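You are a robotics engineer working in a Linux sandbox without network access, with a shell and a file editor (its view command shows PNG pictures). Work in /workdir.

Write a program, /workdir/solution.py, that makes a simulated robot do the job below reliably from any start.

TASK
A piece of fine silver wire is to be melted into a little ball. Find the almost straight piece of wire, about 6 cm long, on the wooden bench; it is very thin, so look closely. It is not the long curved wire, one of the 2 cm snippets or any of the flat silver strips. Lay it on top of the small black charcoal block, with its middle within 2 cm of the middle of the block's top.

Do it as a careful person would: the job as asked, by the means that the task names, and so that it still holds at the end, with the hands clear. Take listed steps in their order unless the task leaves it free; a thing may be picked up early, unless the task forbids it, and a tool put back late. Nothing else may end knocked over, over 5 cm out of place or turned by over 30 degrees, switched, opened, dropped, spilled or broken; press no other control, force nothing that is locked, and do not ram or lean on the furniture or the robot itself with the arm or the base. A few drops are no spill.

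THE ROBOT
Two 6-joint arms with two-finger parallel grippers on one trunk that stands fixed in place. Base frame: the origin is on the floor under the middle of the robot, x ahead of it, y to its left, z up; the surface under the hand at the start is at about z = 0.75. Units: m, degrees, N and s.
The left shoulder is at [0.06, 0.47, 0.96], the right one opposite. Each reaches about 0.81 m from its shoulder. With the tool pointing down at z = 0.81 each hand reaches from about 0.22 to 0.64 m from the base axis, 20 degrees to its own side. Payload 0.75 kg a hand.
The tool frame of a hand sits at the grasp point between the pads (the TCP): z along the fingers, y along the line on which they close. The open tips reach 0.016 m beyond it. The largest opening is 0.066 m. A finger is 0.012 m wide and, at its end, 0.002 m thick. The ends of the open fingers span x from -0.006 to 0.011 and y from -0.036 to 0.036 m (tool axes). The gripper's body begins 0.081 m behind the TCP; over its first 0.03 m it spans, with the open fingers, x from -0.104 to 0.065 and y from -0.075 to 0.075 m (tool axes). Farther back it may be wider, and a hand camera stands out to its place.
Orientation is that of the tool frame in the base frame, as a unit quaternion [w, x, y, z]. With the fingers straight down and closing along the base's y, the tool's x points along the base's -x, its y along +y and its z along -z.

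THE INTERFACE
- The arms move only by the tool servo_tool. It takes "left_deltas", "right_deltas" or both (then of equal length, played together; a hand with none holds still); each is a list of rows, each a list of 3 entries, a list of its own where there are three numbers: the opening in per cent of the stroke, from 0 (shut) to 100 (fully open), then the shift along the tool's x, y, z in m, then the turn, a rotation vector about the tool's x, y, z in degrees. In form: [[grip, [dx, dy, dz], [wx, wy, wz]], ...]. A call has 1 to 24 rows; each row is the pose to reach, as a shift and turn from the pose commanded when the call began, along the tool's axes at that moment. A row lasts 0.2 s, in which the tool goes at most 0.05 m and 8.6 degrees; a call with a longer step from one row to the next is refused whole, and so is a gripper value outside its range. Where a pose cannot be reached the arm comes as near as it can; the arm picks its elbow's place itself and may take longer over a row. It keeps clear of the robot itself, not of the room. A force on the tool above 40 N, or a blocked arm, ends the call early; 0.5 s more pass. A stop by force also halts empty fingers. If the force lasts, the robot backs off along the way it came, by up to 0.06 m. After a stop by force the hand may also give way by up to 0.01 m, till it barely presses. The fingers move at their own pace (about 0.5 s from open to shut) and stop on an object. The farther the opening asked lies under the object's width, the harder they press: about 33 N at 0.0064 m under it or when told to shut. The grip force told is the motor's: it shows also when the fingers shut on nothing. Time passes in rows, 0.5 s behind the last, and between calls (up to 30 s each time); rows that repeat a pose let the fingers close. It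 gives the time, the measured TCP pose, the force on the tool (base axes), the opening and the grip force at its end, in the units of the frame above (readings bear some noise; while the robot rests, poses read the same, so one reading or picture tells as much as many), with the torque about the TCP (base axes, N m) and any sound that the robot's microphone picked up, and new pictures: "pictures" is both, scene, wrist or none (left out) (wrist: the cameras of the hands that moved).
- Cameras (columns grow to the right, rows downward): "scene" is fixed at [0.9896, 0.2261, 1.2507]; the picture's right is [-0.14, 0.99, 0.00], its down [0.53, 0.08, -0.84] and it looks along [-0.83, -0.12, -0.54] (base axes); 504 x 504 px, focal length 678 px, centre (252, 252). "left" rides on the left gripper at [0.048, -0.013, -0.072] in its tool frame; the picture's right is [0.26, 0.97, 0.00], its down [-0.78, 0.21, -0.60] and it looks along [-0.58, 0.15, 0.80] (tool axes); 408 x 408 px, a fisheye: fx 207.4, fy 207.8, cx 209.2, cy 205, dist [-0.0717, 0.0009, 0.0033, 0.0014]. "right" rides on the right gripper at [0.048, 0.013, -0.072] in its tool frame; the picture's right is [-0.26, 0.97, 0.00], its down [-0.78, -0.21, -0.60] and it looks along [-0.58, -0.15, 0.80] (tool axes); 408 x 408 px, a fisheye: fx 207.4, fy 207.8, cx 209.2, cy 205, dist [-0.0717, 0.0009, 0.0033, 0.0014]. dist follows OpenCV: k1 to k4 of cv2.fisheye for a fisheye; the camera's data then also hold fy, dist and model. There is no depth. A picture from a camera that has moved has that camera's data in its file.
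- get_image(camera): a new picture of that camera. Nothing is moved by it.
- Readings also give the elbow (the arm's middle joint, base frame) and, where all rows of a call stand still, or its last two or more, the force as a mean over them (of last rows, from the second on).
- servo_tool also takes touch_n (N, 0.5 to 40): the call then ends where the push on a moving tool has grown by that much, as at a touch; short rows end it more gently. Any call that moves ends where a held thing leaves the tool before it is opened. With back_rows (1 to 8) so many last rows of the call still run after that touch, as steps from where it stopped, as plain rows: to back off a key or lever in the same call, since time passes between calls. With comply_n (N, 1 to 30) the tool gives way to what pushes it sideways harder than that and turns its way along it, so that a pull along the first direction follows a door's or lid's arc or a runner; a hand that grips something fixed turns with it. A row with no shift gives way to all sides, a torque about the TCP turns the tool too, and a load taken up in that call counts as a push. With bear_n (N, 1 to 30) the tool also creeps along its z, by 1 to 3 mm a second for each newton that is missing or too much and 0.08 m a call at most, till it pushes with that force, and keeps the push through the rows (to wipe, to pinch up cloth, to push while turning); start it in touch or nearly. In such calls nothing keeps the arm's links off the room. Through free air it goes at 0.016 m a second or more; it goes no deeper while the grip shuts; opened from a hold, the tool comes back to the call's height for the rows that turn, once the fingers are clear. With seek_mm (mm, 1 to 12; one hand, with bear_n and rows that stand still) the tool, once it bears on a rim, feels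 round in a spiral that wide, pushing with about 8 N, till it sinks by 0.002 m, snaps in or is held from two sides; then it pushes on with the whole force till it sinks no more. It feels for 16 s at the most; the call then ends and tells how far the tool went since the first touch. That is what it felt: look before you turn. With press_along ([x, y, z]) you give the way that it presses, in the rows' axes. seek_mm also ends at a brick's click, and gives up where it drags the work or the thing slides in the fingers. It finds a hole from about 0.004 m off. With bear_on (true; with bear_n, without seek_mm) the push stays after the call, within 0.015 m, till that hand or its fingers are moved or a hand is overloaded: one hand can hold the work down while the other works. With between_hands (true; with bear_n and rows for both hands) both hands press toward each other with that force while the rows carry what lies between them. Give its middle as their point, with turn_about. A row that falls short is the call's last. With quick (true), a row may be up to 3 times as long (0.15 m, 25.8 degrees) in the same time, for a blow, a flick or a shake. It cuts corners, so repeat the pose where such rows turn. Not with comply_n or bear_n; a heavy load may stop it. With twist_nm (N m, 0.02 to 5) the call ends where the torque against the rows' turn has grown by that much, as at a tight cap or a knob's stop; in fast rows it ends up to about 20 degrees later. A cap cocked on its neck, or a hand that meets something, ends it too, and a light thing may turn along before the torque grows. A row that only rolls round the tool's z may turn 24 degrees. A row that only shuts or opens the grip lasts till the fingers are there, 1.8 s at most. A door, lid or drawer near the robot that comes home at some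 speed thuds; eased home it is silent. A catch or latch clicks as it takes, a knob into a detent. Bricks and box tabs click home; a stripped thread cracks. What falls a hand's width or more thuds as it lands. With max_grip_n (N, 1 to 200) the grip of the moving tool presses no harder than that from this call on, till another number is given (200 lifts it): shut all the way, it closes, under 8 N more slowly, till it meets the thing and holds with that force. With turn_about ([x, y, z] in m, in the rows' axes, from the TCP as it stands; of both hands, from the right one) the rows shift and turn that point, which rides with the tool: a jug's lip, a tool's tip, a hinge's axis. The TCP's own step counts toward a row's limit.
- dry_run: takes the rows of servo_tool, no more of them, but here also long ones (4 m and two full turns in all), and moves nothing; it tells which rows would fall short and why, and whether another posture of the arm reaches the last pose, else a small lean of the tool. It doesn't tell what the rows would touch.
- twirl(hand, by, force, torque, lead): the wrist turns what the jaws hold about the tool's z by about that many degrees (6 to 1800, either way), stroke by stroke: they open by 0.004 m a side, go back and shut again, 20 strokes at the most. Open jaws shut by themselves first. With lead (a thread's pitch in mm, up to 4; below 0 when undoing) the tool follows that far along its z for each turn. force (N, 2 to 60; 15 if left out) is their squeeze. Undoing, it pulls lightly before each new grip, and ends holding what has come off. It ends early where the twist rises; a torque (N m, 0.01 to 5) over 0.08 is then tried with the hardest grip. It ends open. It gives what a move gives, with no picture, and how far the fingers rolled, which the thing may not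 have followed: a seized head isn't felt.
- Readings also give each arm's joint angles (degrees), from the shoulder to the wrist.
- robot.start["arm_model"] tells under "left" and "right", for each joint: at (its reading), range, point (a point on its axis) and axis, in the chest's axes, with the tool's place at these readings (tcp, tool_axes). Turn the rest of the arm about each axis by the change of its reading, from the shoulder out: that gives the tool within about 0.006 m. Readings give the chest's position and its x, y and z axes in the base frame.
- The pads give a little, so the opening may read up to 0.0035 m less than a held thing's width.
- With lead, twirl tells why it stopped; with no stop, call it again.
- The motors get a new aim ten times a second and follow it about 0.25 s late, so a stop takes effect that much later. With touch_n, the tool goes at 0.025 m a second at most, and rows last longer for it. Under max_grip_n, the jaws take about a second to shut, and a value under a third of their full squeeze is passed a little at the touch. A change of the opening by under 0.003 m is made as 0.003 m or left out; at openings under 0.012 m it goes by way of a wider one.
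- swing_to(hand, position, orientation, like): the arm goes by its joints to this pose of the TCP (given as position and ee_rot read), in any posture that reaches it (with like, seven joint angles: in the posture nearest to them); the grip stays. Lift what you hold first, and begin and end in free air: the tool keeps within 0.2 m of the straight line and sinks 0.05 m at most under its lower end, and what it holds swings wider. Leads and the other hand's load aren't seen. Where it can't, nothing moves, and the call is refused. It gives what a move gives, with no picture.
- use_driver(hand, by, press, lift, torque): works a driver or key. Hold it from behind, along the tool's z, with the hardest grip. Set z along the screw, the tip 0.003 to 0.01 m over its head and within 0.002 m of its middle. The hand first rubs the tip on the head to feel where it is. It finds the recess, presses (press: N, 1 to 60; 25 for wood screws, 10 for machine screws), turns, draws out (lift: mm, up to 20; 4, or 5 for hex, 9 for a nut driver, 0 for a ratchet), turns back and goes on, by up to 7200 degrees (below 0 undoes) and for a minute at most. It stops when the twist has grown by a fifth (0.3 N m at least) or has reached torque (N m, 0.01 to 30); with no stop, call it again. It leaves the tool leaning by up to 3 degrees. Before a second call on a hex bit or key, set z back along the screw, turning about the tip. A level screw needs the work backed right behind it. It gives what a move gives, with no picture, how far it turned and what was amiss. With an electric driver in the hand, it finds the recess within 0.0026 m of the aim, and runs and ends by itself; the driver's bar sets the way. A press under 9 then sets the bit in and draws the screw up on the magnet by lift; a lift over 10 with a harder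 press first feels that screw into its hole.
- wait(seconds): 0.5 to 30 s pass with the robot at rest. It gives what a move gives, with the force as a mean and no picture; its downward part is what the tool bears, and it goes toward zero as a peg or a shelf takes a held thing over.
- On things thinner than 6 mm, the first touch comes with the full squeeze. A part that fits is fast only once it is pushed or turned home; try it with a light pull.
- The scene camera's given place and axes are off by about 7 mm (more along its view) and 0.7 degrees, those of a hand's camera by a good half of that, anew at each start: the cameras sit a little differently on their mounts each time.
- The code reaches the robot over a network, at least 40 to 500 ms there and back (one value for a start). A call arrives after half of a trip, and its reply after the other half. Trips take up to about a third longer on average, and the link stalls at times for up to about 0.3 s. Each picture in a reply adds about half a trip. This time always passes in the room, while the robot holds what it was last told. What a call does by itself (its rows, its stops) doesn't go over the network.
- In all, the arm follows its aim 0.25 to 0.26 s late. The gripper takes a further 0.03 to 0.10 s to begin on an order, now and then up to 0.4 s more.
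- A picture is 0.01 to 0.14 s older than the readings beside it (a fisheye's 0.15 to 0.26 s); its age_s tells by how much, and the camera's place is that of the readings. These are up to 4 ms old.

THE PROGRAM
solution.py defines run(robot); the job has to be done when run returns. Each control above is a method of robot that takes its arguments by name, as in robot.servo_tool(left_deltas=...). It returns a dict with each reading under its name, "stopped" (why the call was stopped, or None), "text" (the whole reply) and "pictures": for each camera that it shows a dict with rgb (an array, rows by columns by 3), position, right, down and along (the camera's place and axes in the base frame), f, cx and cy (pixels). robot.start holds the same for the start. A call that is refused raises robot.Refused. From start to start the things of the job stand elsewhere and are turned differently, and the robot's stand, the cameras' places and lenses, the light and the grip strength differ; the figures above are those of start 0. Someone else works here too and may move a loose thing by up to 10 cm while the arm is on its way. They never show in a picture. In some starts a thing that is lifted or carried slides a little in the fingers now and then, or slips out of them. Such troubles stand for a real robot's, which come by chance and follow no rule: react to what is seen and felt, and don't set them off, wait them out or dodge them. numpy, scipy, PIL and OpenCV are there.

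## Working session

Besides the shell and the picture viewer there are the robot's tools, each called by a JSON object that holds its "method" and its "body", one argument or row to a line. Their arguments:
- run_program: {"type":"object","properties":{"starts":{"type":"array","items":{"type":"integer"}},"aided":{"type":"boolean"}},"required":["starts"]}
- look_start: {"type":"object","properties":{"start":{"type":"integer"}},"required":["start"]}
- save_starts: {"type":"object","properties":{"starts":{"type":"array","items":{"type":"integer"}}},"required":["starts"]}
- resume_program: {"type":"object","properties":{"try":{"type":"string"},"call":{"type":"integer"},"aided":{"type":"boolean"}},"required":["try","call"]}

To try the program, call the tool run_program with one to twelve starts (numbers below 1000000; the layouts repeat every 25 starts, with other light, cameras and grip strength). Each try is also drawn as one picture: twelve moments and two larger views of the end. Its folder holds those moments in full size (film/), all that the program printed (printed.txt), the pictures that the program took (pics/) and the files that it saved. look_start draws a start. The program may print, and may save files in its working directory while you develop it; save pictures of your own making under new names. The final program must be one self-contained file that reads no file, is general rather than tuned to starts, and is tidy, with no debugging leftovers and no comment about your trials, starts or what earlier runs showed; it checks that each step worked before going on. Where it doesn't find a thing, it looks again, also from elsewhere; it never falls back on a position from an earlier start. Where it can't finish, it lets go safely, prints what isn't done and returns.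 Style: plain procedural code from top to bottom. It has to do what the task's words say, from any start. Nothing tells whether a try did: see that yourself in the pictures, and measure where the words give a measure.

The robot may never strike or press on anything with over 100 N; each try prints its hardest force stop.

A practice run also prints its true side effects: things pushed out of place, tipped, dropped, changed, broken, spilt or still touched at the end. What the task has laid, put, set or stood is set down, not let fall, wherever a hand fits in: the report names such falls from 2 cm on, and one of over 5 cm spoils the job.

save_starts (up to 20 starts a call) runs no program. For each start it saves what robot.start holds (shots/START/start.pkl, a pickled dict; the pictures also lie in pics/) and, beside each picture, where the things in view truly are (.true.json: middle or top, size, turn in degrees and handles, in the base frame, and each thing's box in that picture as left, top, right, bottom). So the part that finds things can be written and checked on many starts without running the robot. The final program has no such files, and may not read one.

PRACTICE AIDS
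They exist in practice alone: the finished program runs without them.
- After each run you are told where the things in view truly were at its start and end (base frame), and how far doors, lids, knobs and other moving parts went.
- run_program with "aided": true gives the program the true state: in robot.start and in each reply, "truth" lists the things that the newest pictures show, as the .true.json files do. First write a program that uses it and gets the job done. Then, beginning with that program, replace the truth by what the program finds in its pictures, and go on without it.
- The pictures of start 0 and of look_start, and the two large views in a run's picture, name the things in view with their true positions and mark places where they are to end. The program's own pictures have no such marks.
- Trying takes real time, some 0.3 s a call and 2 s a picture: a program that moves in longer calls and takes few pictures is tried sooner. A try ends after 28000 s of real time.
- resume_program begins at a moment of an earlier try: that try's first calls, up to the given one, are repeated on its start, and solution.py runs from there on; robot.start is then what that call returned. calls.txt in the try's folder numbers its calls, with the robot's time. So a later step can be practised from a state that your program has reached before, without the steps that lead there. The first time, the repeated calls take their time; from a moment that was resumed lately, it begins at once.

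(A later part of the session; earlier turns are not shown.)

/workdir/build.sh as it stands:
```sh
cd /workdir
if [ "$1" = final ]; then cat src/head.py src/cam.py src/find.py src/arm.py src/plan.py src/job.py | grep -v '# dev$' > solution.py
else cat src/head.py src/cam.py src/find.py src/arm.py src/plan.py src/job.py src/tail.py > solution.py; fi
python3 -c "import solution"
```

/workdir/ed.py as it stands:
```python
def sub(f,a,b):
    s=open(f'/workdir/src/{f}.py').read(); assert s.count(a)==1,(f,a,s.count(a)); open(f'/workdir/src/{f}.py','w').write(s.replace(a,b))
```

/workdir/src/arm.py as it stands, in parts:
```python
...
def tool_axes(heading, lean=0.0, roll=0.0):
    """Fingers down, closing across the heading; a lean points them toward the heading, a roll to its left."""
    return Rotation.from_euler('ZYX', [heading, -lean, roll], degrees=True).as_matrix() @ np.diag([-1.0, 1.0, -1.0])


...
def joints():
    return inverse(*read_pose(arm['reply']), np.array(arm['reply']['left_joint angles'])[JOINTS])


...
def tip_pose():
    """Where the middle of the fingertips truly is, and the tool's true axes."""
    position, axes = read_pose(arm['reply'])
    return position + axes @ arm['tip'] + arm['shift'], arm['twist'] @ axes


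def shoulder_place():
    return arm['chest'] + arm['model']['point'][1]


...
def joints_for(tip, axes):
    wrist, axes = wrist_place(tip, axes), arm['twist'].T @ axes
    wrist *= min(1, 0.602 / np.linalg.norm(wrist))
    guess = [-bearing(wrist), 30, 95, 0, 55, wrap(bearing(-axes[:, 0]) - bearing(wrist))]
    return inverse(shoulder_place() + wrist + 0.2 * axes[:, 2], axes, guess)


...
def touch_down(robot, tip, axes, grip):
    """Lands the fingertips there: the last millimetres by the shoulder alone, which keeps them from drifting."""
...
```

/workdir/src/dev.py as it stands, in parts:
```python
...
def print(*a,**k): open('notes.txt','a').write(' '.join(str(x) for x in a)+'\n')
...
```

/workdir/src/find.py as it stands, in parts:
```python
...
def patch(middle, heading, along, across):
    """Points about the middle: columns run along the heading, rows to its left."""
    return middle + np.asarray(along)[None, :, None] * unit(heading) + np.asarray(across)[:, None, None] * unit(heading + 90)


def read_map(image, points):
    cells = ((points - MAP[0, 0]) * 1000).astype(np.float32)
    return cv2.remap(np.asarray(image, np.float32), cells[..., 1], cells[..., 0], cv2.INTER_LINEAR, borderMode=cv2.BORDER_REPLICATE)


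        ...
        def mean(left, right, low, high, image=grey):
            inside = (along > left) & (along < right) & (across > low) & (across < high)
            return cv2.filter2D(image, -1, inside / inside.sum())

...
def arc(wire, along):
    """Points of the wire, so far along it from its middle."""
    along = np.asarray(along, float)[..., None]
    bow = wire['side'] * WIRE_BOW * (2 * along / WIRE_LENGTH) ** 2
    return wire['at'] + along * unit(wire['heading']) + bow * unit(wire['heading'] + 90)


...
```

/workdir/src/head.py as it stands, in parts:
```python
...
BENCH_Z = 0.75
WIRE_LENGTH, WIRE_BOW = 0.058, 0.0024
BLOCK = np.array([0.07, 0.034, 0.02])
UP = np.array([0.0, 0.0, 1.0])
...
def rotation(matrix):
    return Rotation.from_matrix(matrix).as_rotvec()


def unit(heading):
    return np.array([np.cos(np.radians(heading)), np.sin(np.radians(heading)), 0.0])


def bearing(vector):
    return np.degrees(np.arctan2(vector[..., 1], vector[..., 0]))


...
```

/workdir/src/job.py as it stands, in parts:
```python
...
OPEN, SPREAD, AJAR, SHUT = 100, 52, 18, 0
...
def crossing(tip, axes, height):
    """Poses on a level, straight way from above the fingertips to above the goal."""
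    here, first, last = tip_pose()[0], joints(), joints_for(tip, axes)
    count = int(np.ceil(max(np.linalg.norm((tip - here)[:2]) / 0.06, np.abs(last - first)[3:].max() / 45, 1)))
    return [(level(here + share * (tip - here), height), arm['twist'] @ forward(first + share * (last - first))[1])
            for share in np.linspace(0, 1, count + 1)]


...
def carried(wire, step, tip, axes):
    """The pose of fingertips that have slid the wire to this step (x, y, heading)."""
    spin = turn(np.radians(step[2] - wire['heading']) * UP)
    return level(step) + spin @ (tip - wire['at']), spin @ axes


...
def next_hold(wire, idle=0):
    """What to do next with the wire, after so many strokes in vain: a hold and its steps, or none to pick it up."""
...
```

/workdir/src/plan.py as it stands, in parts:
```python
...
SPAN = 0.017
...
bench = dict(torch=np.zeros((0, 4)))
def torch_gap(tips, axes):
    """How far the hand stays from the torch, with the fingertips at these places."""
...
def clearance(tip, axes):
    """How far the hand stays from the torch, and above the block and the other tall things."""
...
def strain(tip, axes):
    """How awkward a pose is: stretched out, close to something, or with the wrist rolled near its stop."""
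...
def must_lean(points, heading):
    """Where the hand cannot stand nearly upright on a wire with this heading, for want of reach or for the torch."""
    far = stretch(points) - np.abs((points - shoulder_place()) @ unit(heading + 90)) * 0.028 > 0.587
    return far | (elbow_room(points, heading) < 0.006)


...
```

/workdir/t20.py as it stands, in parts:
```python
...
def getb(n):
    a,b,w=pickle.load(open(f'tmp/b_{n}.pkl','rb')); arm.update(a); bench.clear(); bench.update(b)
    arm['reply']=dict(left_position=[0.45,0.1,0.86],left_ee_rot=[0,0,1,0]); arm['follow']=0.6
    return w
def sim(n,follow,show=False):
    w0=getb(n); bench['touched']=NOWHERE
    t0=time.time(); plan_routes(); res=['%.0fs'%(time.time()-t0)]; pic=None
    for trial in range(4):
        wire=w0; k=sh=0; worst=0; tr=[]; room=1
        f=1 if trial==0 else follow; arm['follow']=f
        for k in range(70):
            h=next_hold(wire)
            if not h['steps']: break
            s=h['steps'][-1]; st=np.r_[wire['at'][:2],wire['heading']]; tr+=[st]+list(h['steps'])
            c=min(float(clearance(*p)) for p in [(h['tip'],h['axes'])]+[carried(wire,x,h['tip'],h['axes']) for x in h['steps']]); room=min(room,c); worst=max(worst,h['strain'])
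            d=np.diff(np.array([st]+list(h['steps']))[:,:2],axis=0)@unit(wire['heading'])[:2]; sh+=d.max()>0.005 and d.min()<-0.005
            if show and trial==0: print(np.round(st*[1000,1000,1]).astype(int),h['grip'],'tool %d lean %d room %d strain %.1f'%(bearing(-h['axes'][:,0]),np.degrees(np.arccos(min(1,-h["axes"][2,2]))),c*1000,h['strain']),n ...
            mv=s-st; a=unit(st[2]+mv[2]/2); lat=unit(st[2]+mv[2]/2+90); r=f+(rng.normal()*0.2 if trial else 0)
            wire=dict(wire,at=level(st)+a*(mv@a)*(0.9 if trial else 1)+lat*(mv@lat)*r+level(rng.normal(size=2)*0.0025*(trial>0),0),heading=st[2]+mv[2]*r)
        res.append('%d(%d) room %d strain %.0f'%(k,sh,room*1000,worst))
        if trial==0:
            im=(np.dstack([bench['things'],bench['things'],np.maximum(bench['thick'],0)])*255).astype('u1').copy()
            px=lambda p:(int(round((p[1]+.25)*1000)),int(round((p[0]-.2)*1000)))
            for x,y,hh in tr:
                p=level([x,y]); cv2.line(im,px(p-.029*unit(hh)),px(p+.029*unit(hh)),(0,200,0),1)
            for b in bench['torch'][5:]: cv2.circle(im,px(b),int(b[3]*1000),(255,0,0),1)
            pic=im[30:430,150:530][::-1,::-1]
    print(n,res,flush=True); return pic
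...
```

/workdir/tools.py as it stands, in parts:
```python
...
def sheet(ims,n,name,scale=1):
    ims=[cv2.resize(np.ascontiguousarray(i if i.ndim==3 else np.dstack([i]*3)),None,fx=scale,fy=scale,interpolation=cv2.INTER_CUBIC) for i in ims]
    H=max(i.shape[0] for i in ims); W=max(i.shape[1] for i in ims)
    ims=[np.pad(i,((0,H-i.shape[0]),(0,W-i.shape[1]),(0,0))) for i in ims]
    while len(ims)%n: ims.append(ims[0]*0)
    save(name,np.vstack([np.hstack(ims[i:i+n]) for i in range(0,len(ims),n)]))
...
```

View /workdir/o.png

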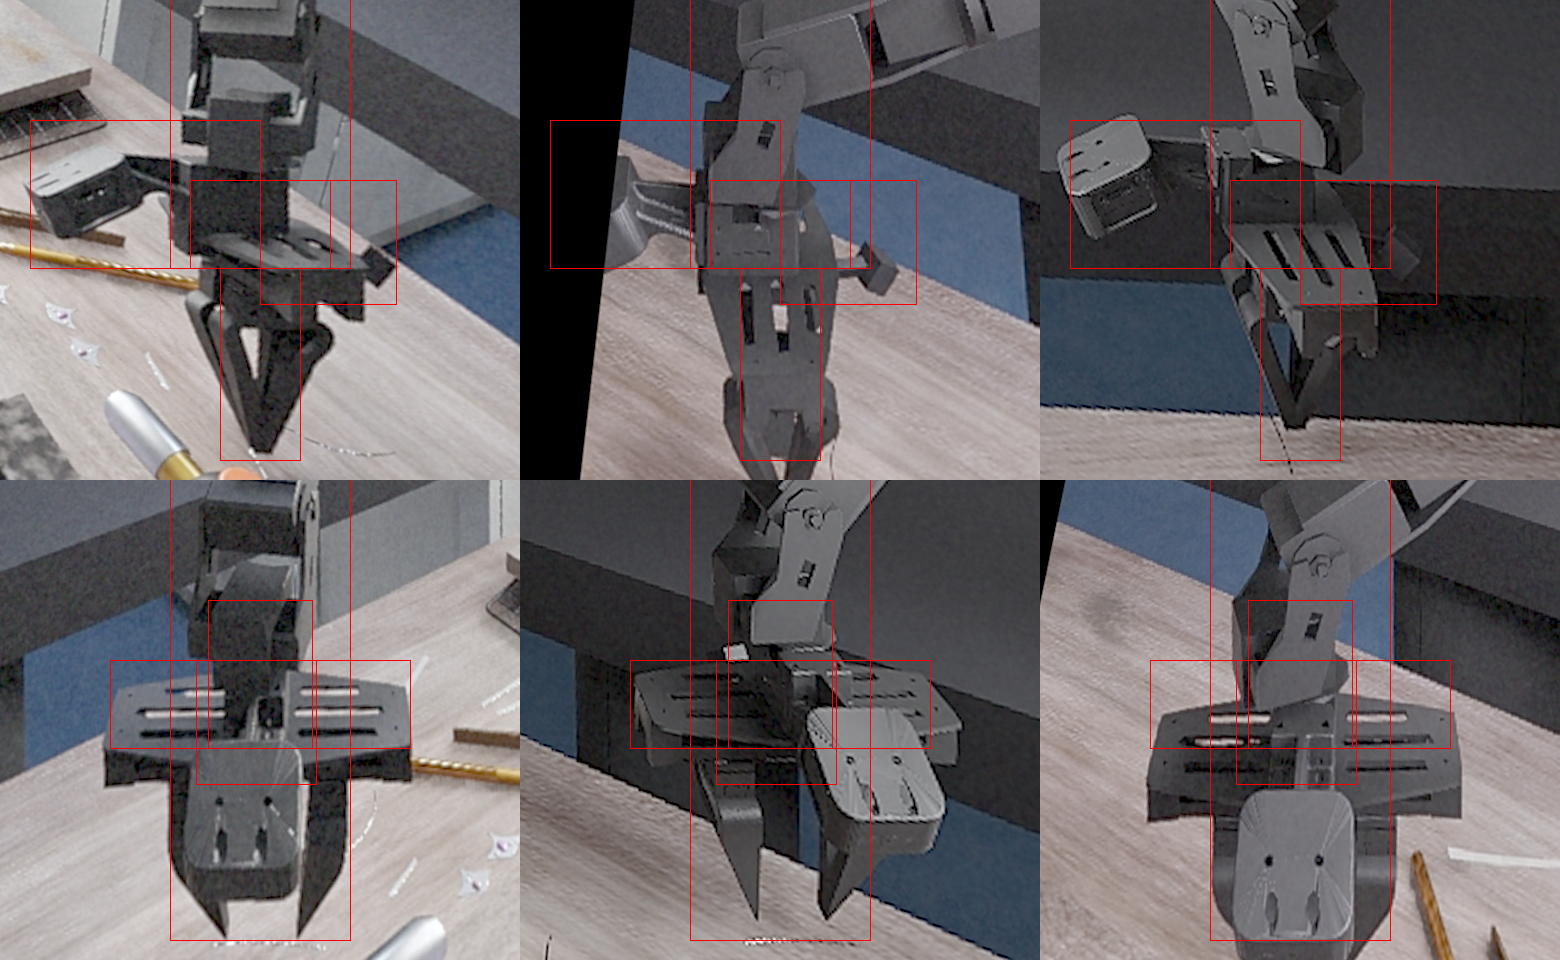

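```bash
cd /workdir; cat > e1.py <<'E'
from ed import sub
sub('plan',"[[0, -0.032, -0.14], [0.068, 0.028, -0.078]]","[[0, -0.028, -0.14], [0.067, 0.002, -0.08]]")
sub('plan',"[[-0.045, -0.045, -0.25], [0.045, 0.045, -0.096]]","[[-0.04, -0.04, -0.25], [0.04, 0.04, -0.096]]")
sub('job','''    for heading in (wire['heading'] + 90, wire['heading'] - 90):
        outward =''','''    for skew, side in itertools.product((0,) if along is None else (0, 25, -25), (90, -90)):
        heading = wire['heading'] + side + skew
        outward =''')
sub('job',"np.sign(unit(heading + side) @ (tip - shoulder_place())) for side in (0, 90)]","np.sign(unit(heading + way) @ (tip - shoulder_place())) for way in (0, 90)]")
sub('job','''                cost += (1 + leaning) * (lean / 2.5) ** 2 + roll / 30 + 0.15 * np.linalg.norm(rotation(axes @ tip_pose()[1].T))
''','''                cost += (1 + leaning) * (lean / 2.5) ** 2 + roll / 30 + abs(skew) / 20
                cost += 0.15 * np.linalg.norm(rotation(axes @ tip_pose()[1].T))
''')
sub('head','import re\n','import itertools\nimport re\n')
sub('job','''def crossing(tip, axes, height):
    """Poses on a level, straight way from above the fingertips to above the goal."""
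    here, first, last = tip_pose()[0], joints(), joints_for(tip, axes)
    count = int(''','''def crossing(tip, axes, height, fineness=1):
    """Poses on a level, straight way from above the fingertips to above the goal."""
    here, first, last = tip_pose()[0], joints(), joints_for(tip, axes)
    count = fineness * int(''')
sub('job','''    for height in (0, BENCH_Z + 0.05, 0.93):
        way = crossing(tip, axes, max(here[2], tip[2], height))
        if min(clearance(*pose) for pose in way) > room:
            break
''','''    if clearance(tip, axes) < 0:
        return False
    for height in np.maximum([0, BENCH_Z + 0.05, 0.93], max(here[2], tip[2])):
        if min(clearance(*pose) for pose in crossing(tip, axes, height, 6)) > room:
            break
    way = crossing(tip, axes, height)
''')
E
python3 e1.py; python3 t20.py 22; python3 t20.py 22 84 9 34
```

```text
[512 210 -66] 52 tool 24 lean 0 room 21 strain 0.1 [517, 196, -92]
[517 196 -92] 52 tool -1 lean 0 room 20 strain 0.0 [517, 150, -98]
[517 150 -98] 52 tool 172 lean 3 room 6 strain 6.5 [511, 114, -105]
[ 511  114 -105] 0 tool -170 lean 0 room 9 strain 3.9 [500, 85, -105]
[ 500   85 -105] 0 tool -170 lean 8 room 8 strain 5.0 [490, 59, -105]
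[ 490   59 -105] 52 tool 165 lean 1 room 12 strain 5.0 [481, 60, -105]
[ 481   60 -105] 52 tool 165 lean 1 room 12 strain 4.3 [473, 55, -96]
[473  55 -96] 52 tool 174 lean 0 room 13 strain 2.5 [471, 55, -69]
[471  55 -69] 52 tool -159 lean 0 room 13 strain 2.1 [458, 68, -58]
[458  68 -58] 52 tool -148 lean 0 room 31 strain 0.4 [454, 72, -30]
[454  72 -30] 52 tool 59 lean 0 room 35 strain 0.2 [450, 72, -2]
[450  72  -2] 52 tool 88 lean 0 room 41 strain 0.2 [406, 72, 0]
[406  72   0] 52 tool -89 lean 0 room 21 strain 0.2 [361, 72, 0]
[361  72   0] 52 tool -89 lean 0 room 21 strain 0.2 [316, 72, 0]
[316  72   0] 52 tool -89 lean 0 room 21 strain 0.2 [280, 72, 0]
[280  72   0] 0 tool -89 lean 0 room 21 strain 0.2 [261, 72, 0]
22 ['7s', '16(7) room 6 strain 7', '27(18) room 5 strain 7', '29(19) room 6 strain 6', '40(25) room 6 strain 6']
84 ['8s', '12(7) room 12 strain 4', '28(18) room 16 strain 2', '32(25) room 12 strain 2', '27(20) room 12 strain 2']
22 ['8s', '16(7) room 6 strain 7', '27(18) room 5 strain 7', '29(19) room 6 strain 6', '40(25) room 6 strain 6']
9 ['7s', '13(5) room 13 strain 2', '28(19) room 11 strain 2', '22(13) room 13 strain 2', '25(18) room 12 strain 2']
34 ['8s', '13(7) room 17 strain 2', '24(16) room 16 strain 2', '27(19) room 12 strain 2', '23(13) room 13 strain 2']
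```

```bash
cd /workdir; cat > e1.py <<'E'
from ed import sub
sub('plan',"points[:, 2] - BENCH_Z - BLOCK[2] + 0.002, room).min()","2 * (points[:, 2] - BENCH_Z - BLOCK[2]), room).min()")
E
python3 e1.py; sed -i "s/'tool %d lean %d room %d strain %.1f'%(/'torch %d tool %d lean %d room %d strain %.1f'%(1000*min(float(torch_gap(*p)) for p in [(h['tip'],h['axes'])]+[carried(wire,x,h['tip'],h['axes']) for x in h['steps']]),/" t20.py; python3 t20.py 22; grep -n "near" src/plan.py
```

```text
[512 210 -66] 52 torch 37 tool 24 lean 0 room 21 strain 0.1 [517, 196, -92]
[517 196 -92] 52 torch 20 tool -1 lean 0 room 20 strain 0.0 [517, 150, -98]
[517 150 -98] 52 torch 6 tool 172 lean 3 room 6 strain 6.5 [511, 114, -105]
[ 511  114 -105] 0 torch 24 tool -170 lean 23 room 16 strain 3.6 [500, 85, -105]
[ 500   85 -105] 0 torch 19 tool -170 lean 8 room 12 strain 4.0 [490, 59, -105]
[ 490   59 -105] 52 torch 15 tool 165 lean 3 room 15 strain 4.7 [481, 60, -105]
[ 481   60 -105] 52 torch 22 tool 165 lean 1 room 21 strain 2.8 [473, 55, -96]
[473  55 -96] 52 torch 28 tool 174 lean 0 room 21 strain 2.3 [471, 55, -69]
[471  55 -69] 52 torch 36 tool -159 lean 0 room 22 strain 1.5 [458, 68, -58]
[458  68 -58] 52 torch 31 tool -148 lean 0 room 31 strain 0.4 [454, 72, -30]
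[454  72 -30] 52 torch 35 tool 59 lean 0 room 35 strain 0.2 [450, 72, -2]
[450  72  -2] 52 torch 41 tool 88 lean 0 room 41 strain 0.2 [406, 72, 0]
[406  72   0] 52 torch 50 tool -89 lean 0 room 21 strain 0.2 [361, 72, 0]
[361  72   0] 52 torch 50 tool -89 lean 0 room 21 strain 0.2 [316, 72, 0]
[316  72   0] 52 torch 50 tool -89 lean 0 room 21 strain 0.2 [280, 72, 0]
[280  72   0] 0 torch 50 tool -89 lean 0 room 21 strain 0.2 [261, 72, 0]
22 ['7s', '16(7) room 6 strain 7', '27(18) room 5 strain 7', '29(19) room 6 strain 6', '40(25) room 6 strain 6']
22:    near = (np.linalg.norm(balls[:1, :2] - tips[..., None, :2], axis=-1) < 0.24).any(-1)
23:    if near.any():
24:        local = (balls[:, :3] - tips[near][:, None]) @ axes
27:        gap[near] = np.minimum((outside - balls[:, 3:]).min((0, 1)), 0.05)
37:        near = np.abs(in_block(bench['block'], points)) < BLOCK[:2] / 2 + 0.006
38:        room = np.where(near.all(1), 2 * (points[:, 2] - BENCH_Z - BLOCK[2]), room).min()
43:    """How awkward a pose is: stretched out, close to something, or with the wrist rolled near its stop."""
52:    """How far in from the bench's near edge."""
69:    """Where the hand cannot stand nearly upright on a wire with this heading, for want of reach or for the torch."""
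106:def nearness(cells):
117:    for_wire = np.maximum(nearness(things > 0.7), 0.05 * nearness(things > 0.2))
118:    for_fingers = np.maximum(2 * for_wire, nearness(thick))
149:    """The node of the plan that is nearest to this x, y and heading."""
163:    return np.c_[ndimage.uniform_filter1d(route[:, :4], 5, axis=0, mode='nearest'), route[:, 4]]
```

```bash
cd /workdir; sed -i 's/elbow_room(points, heading) < 0.006/elbow_room(points, heading) < 0.012/' src/plan.py; cat > t40.py <<'E'
from t20 import *
ims=[]
for f in sorted(glob.glob('tmp/b_*.pkl'),key=lambda f:int(f[6:-4])):
    n=f[6:-4]; w=getb(n)
    along = np.linspace(-WIRE_LENGTH / 2, WIRE_LENGTH / 2, 30)
    t=along[read_map(bench['touched'], arc(w, [along]))[0] > 0.5]
    if len(t):
        print(n,np.round(t[[0,-1]]*1000))
        P=patch(w['at'],w['heading'],np.arange(-200,200)*0.00025,np.arange(-160,160)*0.00025)[::-1]
        s=np.clip(read_map(bench['shiny'],P)/8,0,1)*255
        im=np.dstack([s,np.maximum(s*0,read_map(bench['things'],P)*150),read_map(bench['touched'],P)*200]).astype('u1').copy(); cv2.putText(im,n,(5,20),0,0.7,(255,255,0),2); ims.append(im)
sheet(ims,4,'o.png')
E
python3 t40.py; grep -h "long silver\|curved" runs/061_start17/printed.txt | head; head -30 runs/061_start17/notes.txt | cut -c1-170
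```

```text
10 [25. 29.]
12 [-29. -25.]
17 [-29. -11.]
31 [-29. -27.]
35 [27. 29.]
37 [-29. -23.]
tips [ 6.1 -2.8 15.6] 0.5
survey 8 block [611, 191, 750] 50 0.49 torch [577, -22, 750] edge 245
guesses 0.72[388, 23] 0.46[684, 135] 0.39[445, 123] 0.38[415, -97]
  look [387, 25] -66 1 score 0.82 miss [-2, 0] -1 truth None
  block free 0.12 same 1.00
  look [387, 25] -67 1 score 0.85 miss [-1, 1] -1 truth None
stroke grip 0 tool 23 lean 16 r 0.571 w 0.510 q 46 land True [0, 0, 1] to [397, 2] -67 strain 0.5 sag [-1, 0]
  block free 0.12 same 1.00
  look [394, 8] -66 1 score 0.91 miss [-6, 1] 1 truth None
stroke grip 52 tool -156 lean 0 r 0.567 w 0.568 q 58 land True [0, 1, 1] to [386, 14] -50 strain 0.4 sag [-1, 0]
  block free 0.13 same 1.00
  look [387, 17] -41 1 score 0.94 miss [-1, 1] 15 truth None
stroke grip 52 tool -131 lean 0 r 0.554 w 0.557 q 55 land True [1, 0, 1] to [352, 36] -30 strain 0.0 sag [-1, 0]
  block free 0.14 same 1.00
  look [355, 36] -30 1 score 0.87 miss [2, 0] 1 truth None
stroke grip 52 tool -119 lean 0 r 0.519 w 0.524 q 48 land True [1, 1, 1] to [330, 48] -9 strain 0.0 sag [-1, 0]
  block free 0.13 same 1.00
  look [330, 51] -15 1 score 0.89 miss [1, 3] -5 truth None
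stroke grip 52 tool -105 lean 0 r 0.493 w 0.498 q 43 land True [1, 0, 1] to [289, 51] 0 strain 0.0 sag [-1, 0]
  block free 0.14 same 1.00
  look [300, 55] -1 1 score 0.86 miss [10, 4] 1 truth None
stroke grip 52 tool -91 lean 1 r 0.473 w 0.478 q 40 land True [1, 0, 1] to [274, 54] 0 strain 0.0 sag [-1, 0]
  block free 0.12 same 1.00
  look [276, 56] -1 1 score 0.76 miss [2, 1] -1 truth None
stroke grip 0 tool -91 lean 0 r 0.468 w 0.473 q 40 land True [-1, -1, 1] to [255, 57] -1 strain 0.0 sag [-1, 0]
  block free 0.12 same 1.00
  look [253, 61] -1 1 score 0.61 miss [-2, 1] 0 truth None
pinch 0.0 0.1 None
pinch 0.0003 0.1 None
pinch 0.0 25.7 None
```

View /workdir/o.png

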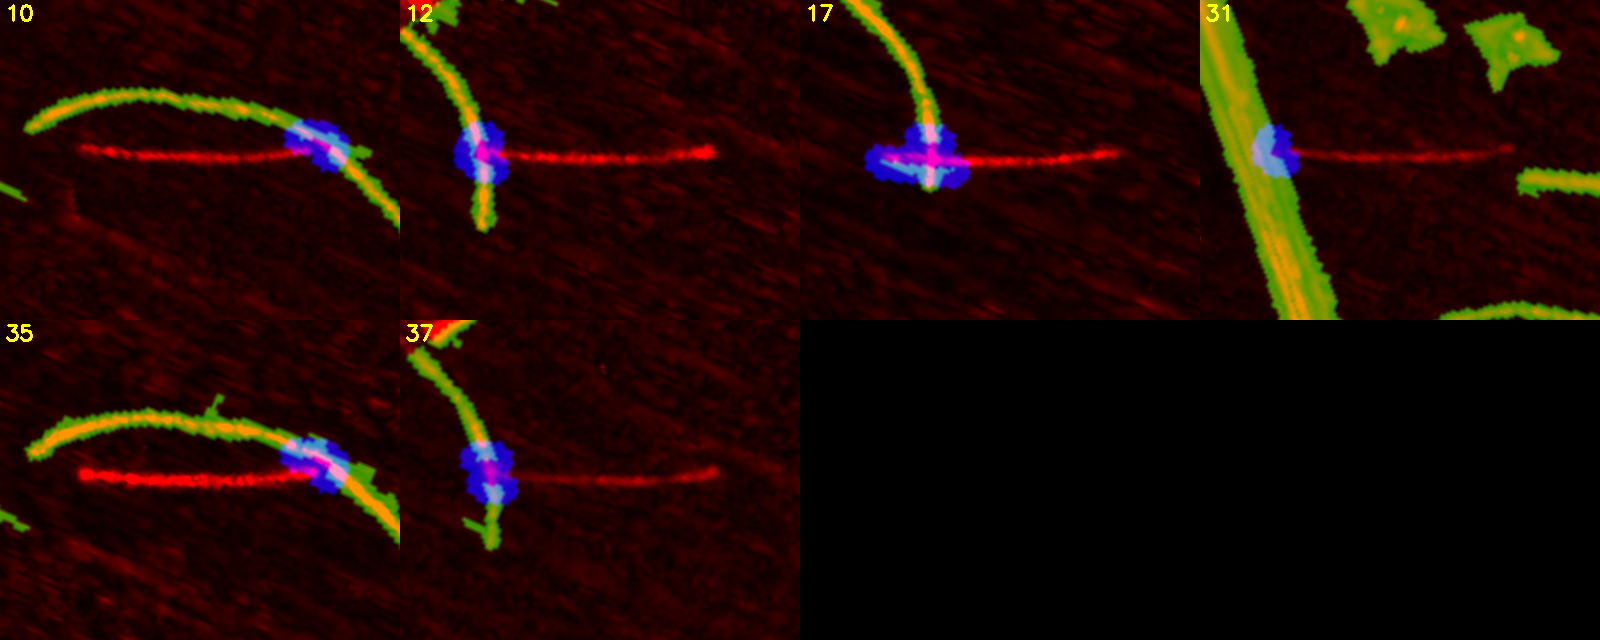

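```bash
cd /workdir; cat > e1.py <<'E'
from ed import sub
sub('job','''def overhang(wire):''','''def pushing_hold(wire, crossed):
    """For a wire that lies across another: one finger stands beside it and pushes it off the other's nearer end."""
    def beside(side):
        points = patch(arc(wire, crossed), wire['heading'] + side, np.arange(0.008, 0.03, 0.001), np.arange(-0.015, 0.015, 0.001))
        return read_map(bench['things'], points).sum()

    way = unit(wire['heading'] + min((90, -90), key=beside))
    start = np.r_[wire['at'][:2], wire['heading']]
    tip = arc(wire, crossed - np.copysign(max(abs(crossed), 0.014), crossed)) + (SPAN - 0.006) * way + 0.003 * UP
    holds = [dict(tip=tip, axes=axes, grip=SPREAD, steps=[start + 0.012 * way, start + 0.024 * way], strain=strain(tip, axes))
             for axes in (tool_axes(bearing(way) - side, 0, side / 15) for side in (90, -90))]
    return min(holds, key=lambda hold: hold['strain'])


def overhang(wire):''')
sub('job','''    if len(touching):  # pressed onto another wire, it would flick that away: first draw it off by its free end
''','''    if len(touching) and np.abs(touching).min() < 0.017:  # pressed onto another wire, it would drag that along
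        return pushing_hold(wire, touching.mean())
    if len(touching):
''')
sub('job','''    landed = touch_down(''','''    if min(torch_gap(*carried(wire, step, hold['tip'], hold['axes'])) for step in hold['steps']) < 0:
        return wire
    landed = touch_down(''')
sub('job',"if stroke == 3:","if stroke == 4:")
E
python3 e1.py; sh build.sh; python3 - <<'E'
from t20 import *
w=getb(17); h=next_hold(w); print(w,h)
E
```

```text
{'at': array([0.387, 0.025, 0.75 ]), 'heading': -67, 'side': 1} {'tip': array([0.37687445, 0.02070196, 0.753     ]), 'axes': array([[-0.39073113,  0.91546223, -0.09621896],
       [ 0.92050485,  0.38859066, -0.04084252],
       [ 0.        , -0.10452846, -0.9945219 ]]), 'grip': 52, 'steps': [array([ 3.75953942e-01,  2.03112265e-02, -6.70000000e+01]), array([ 3.64907884e-01,  1.56224529e-02, -6.70000000e+01])], 'strain': np.float64(0.0)}
```

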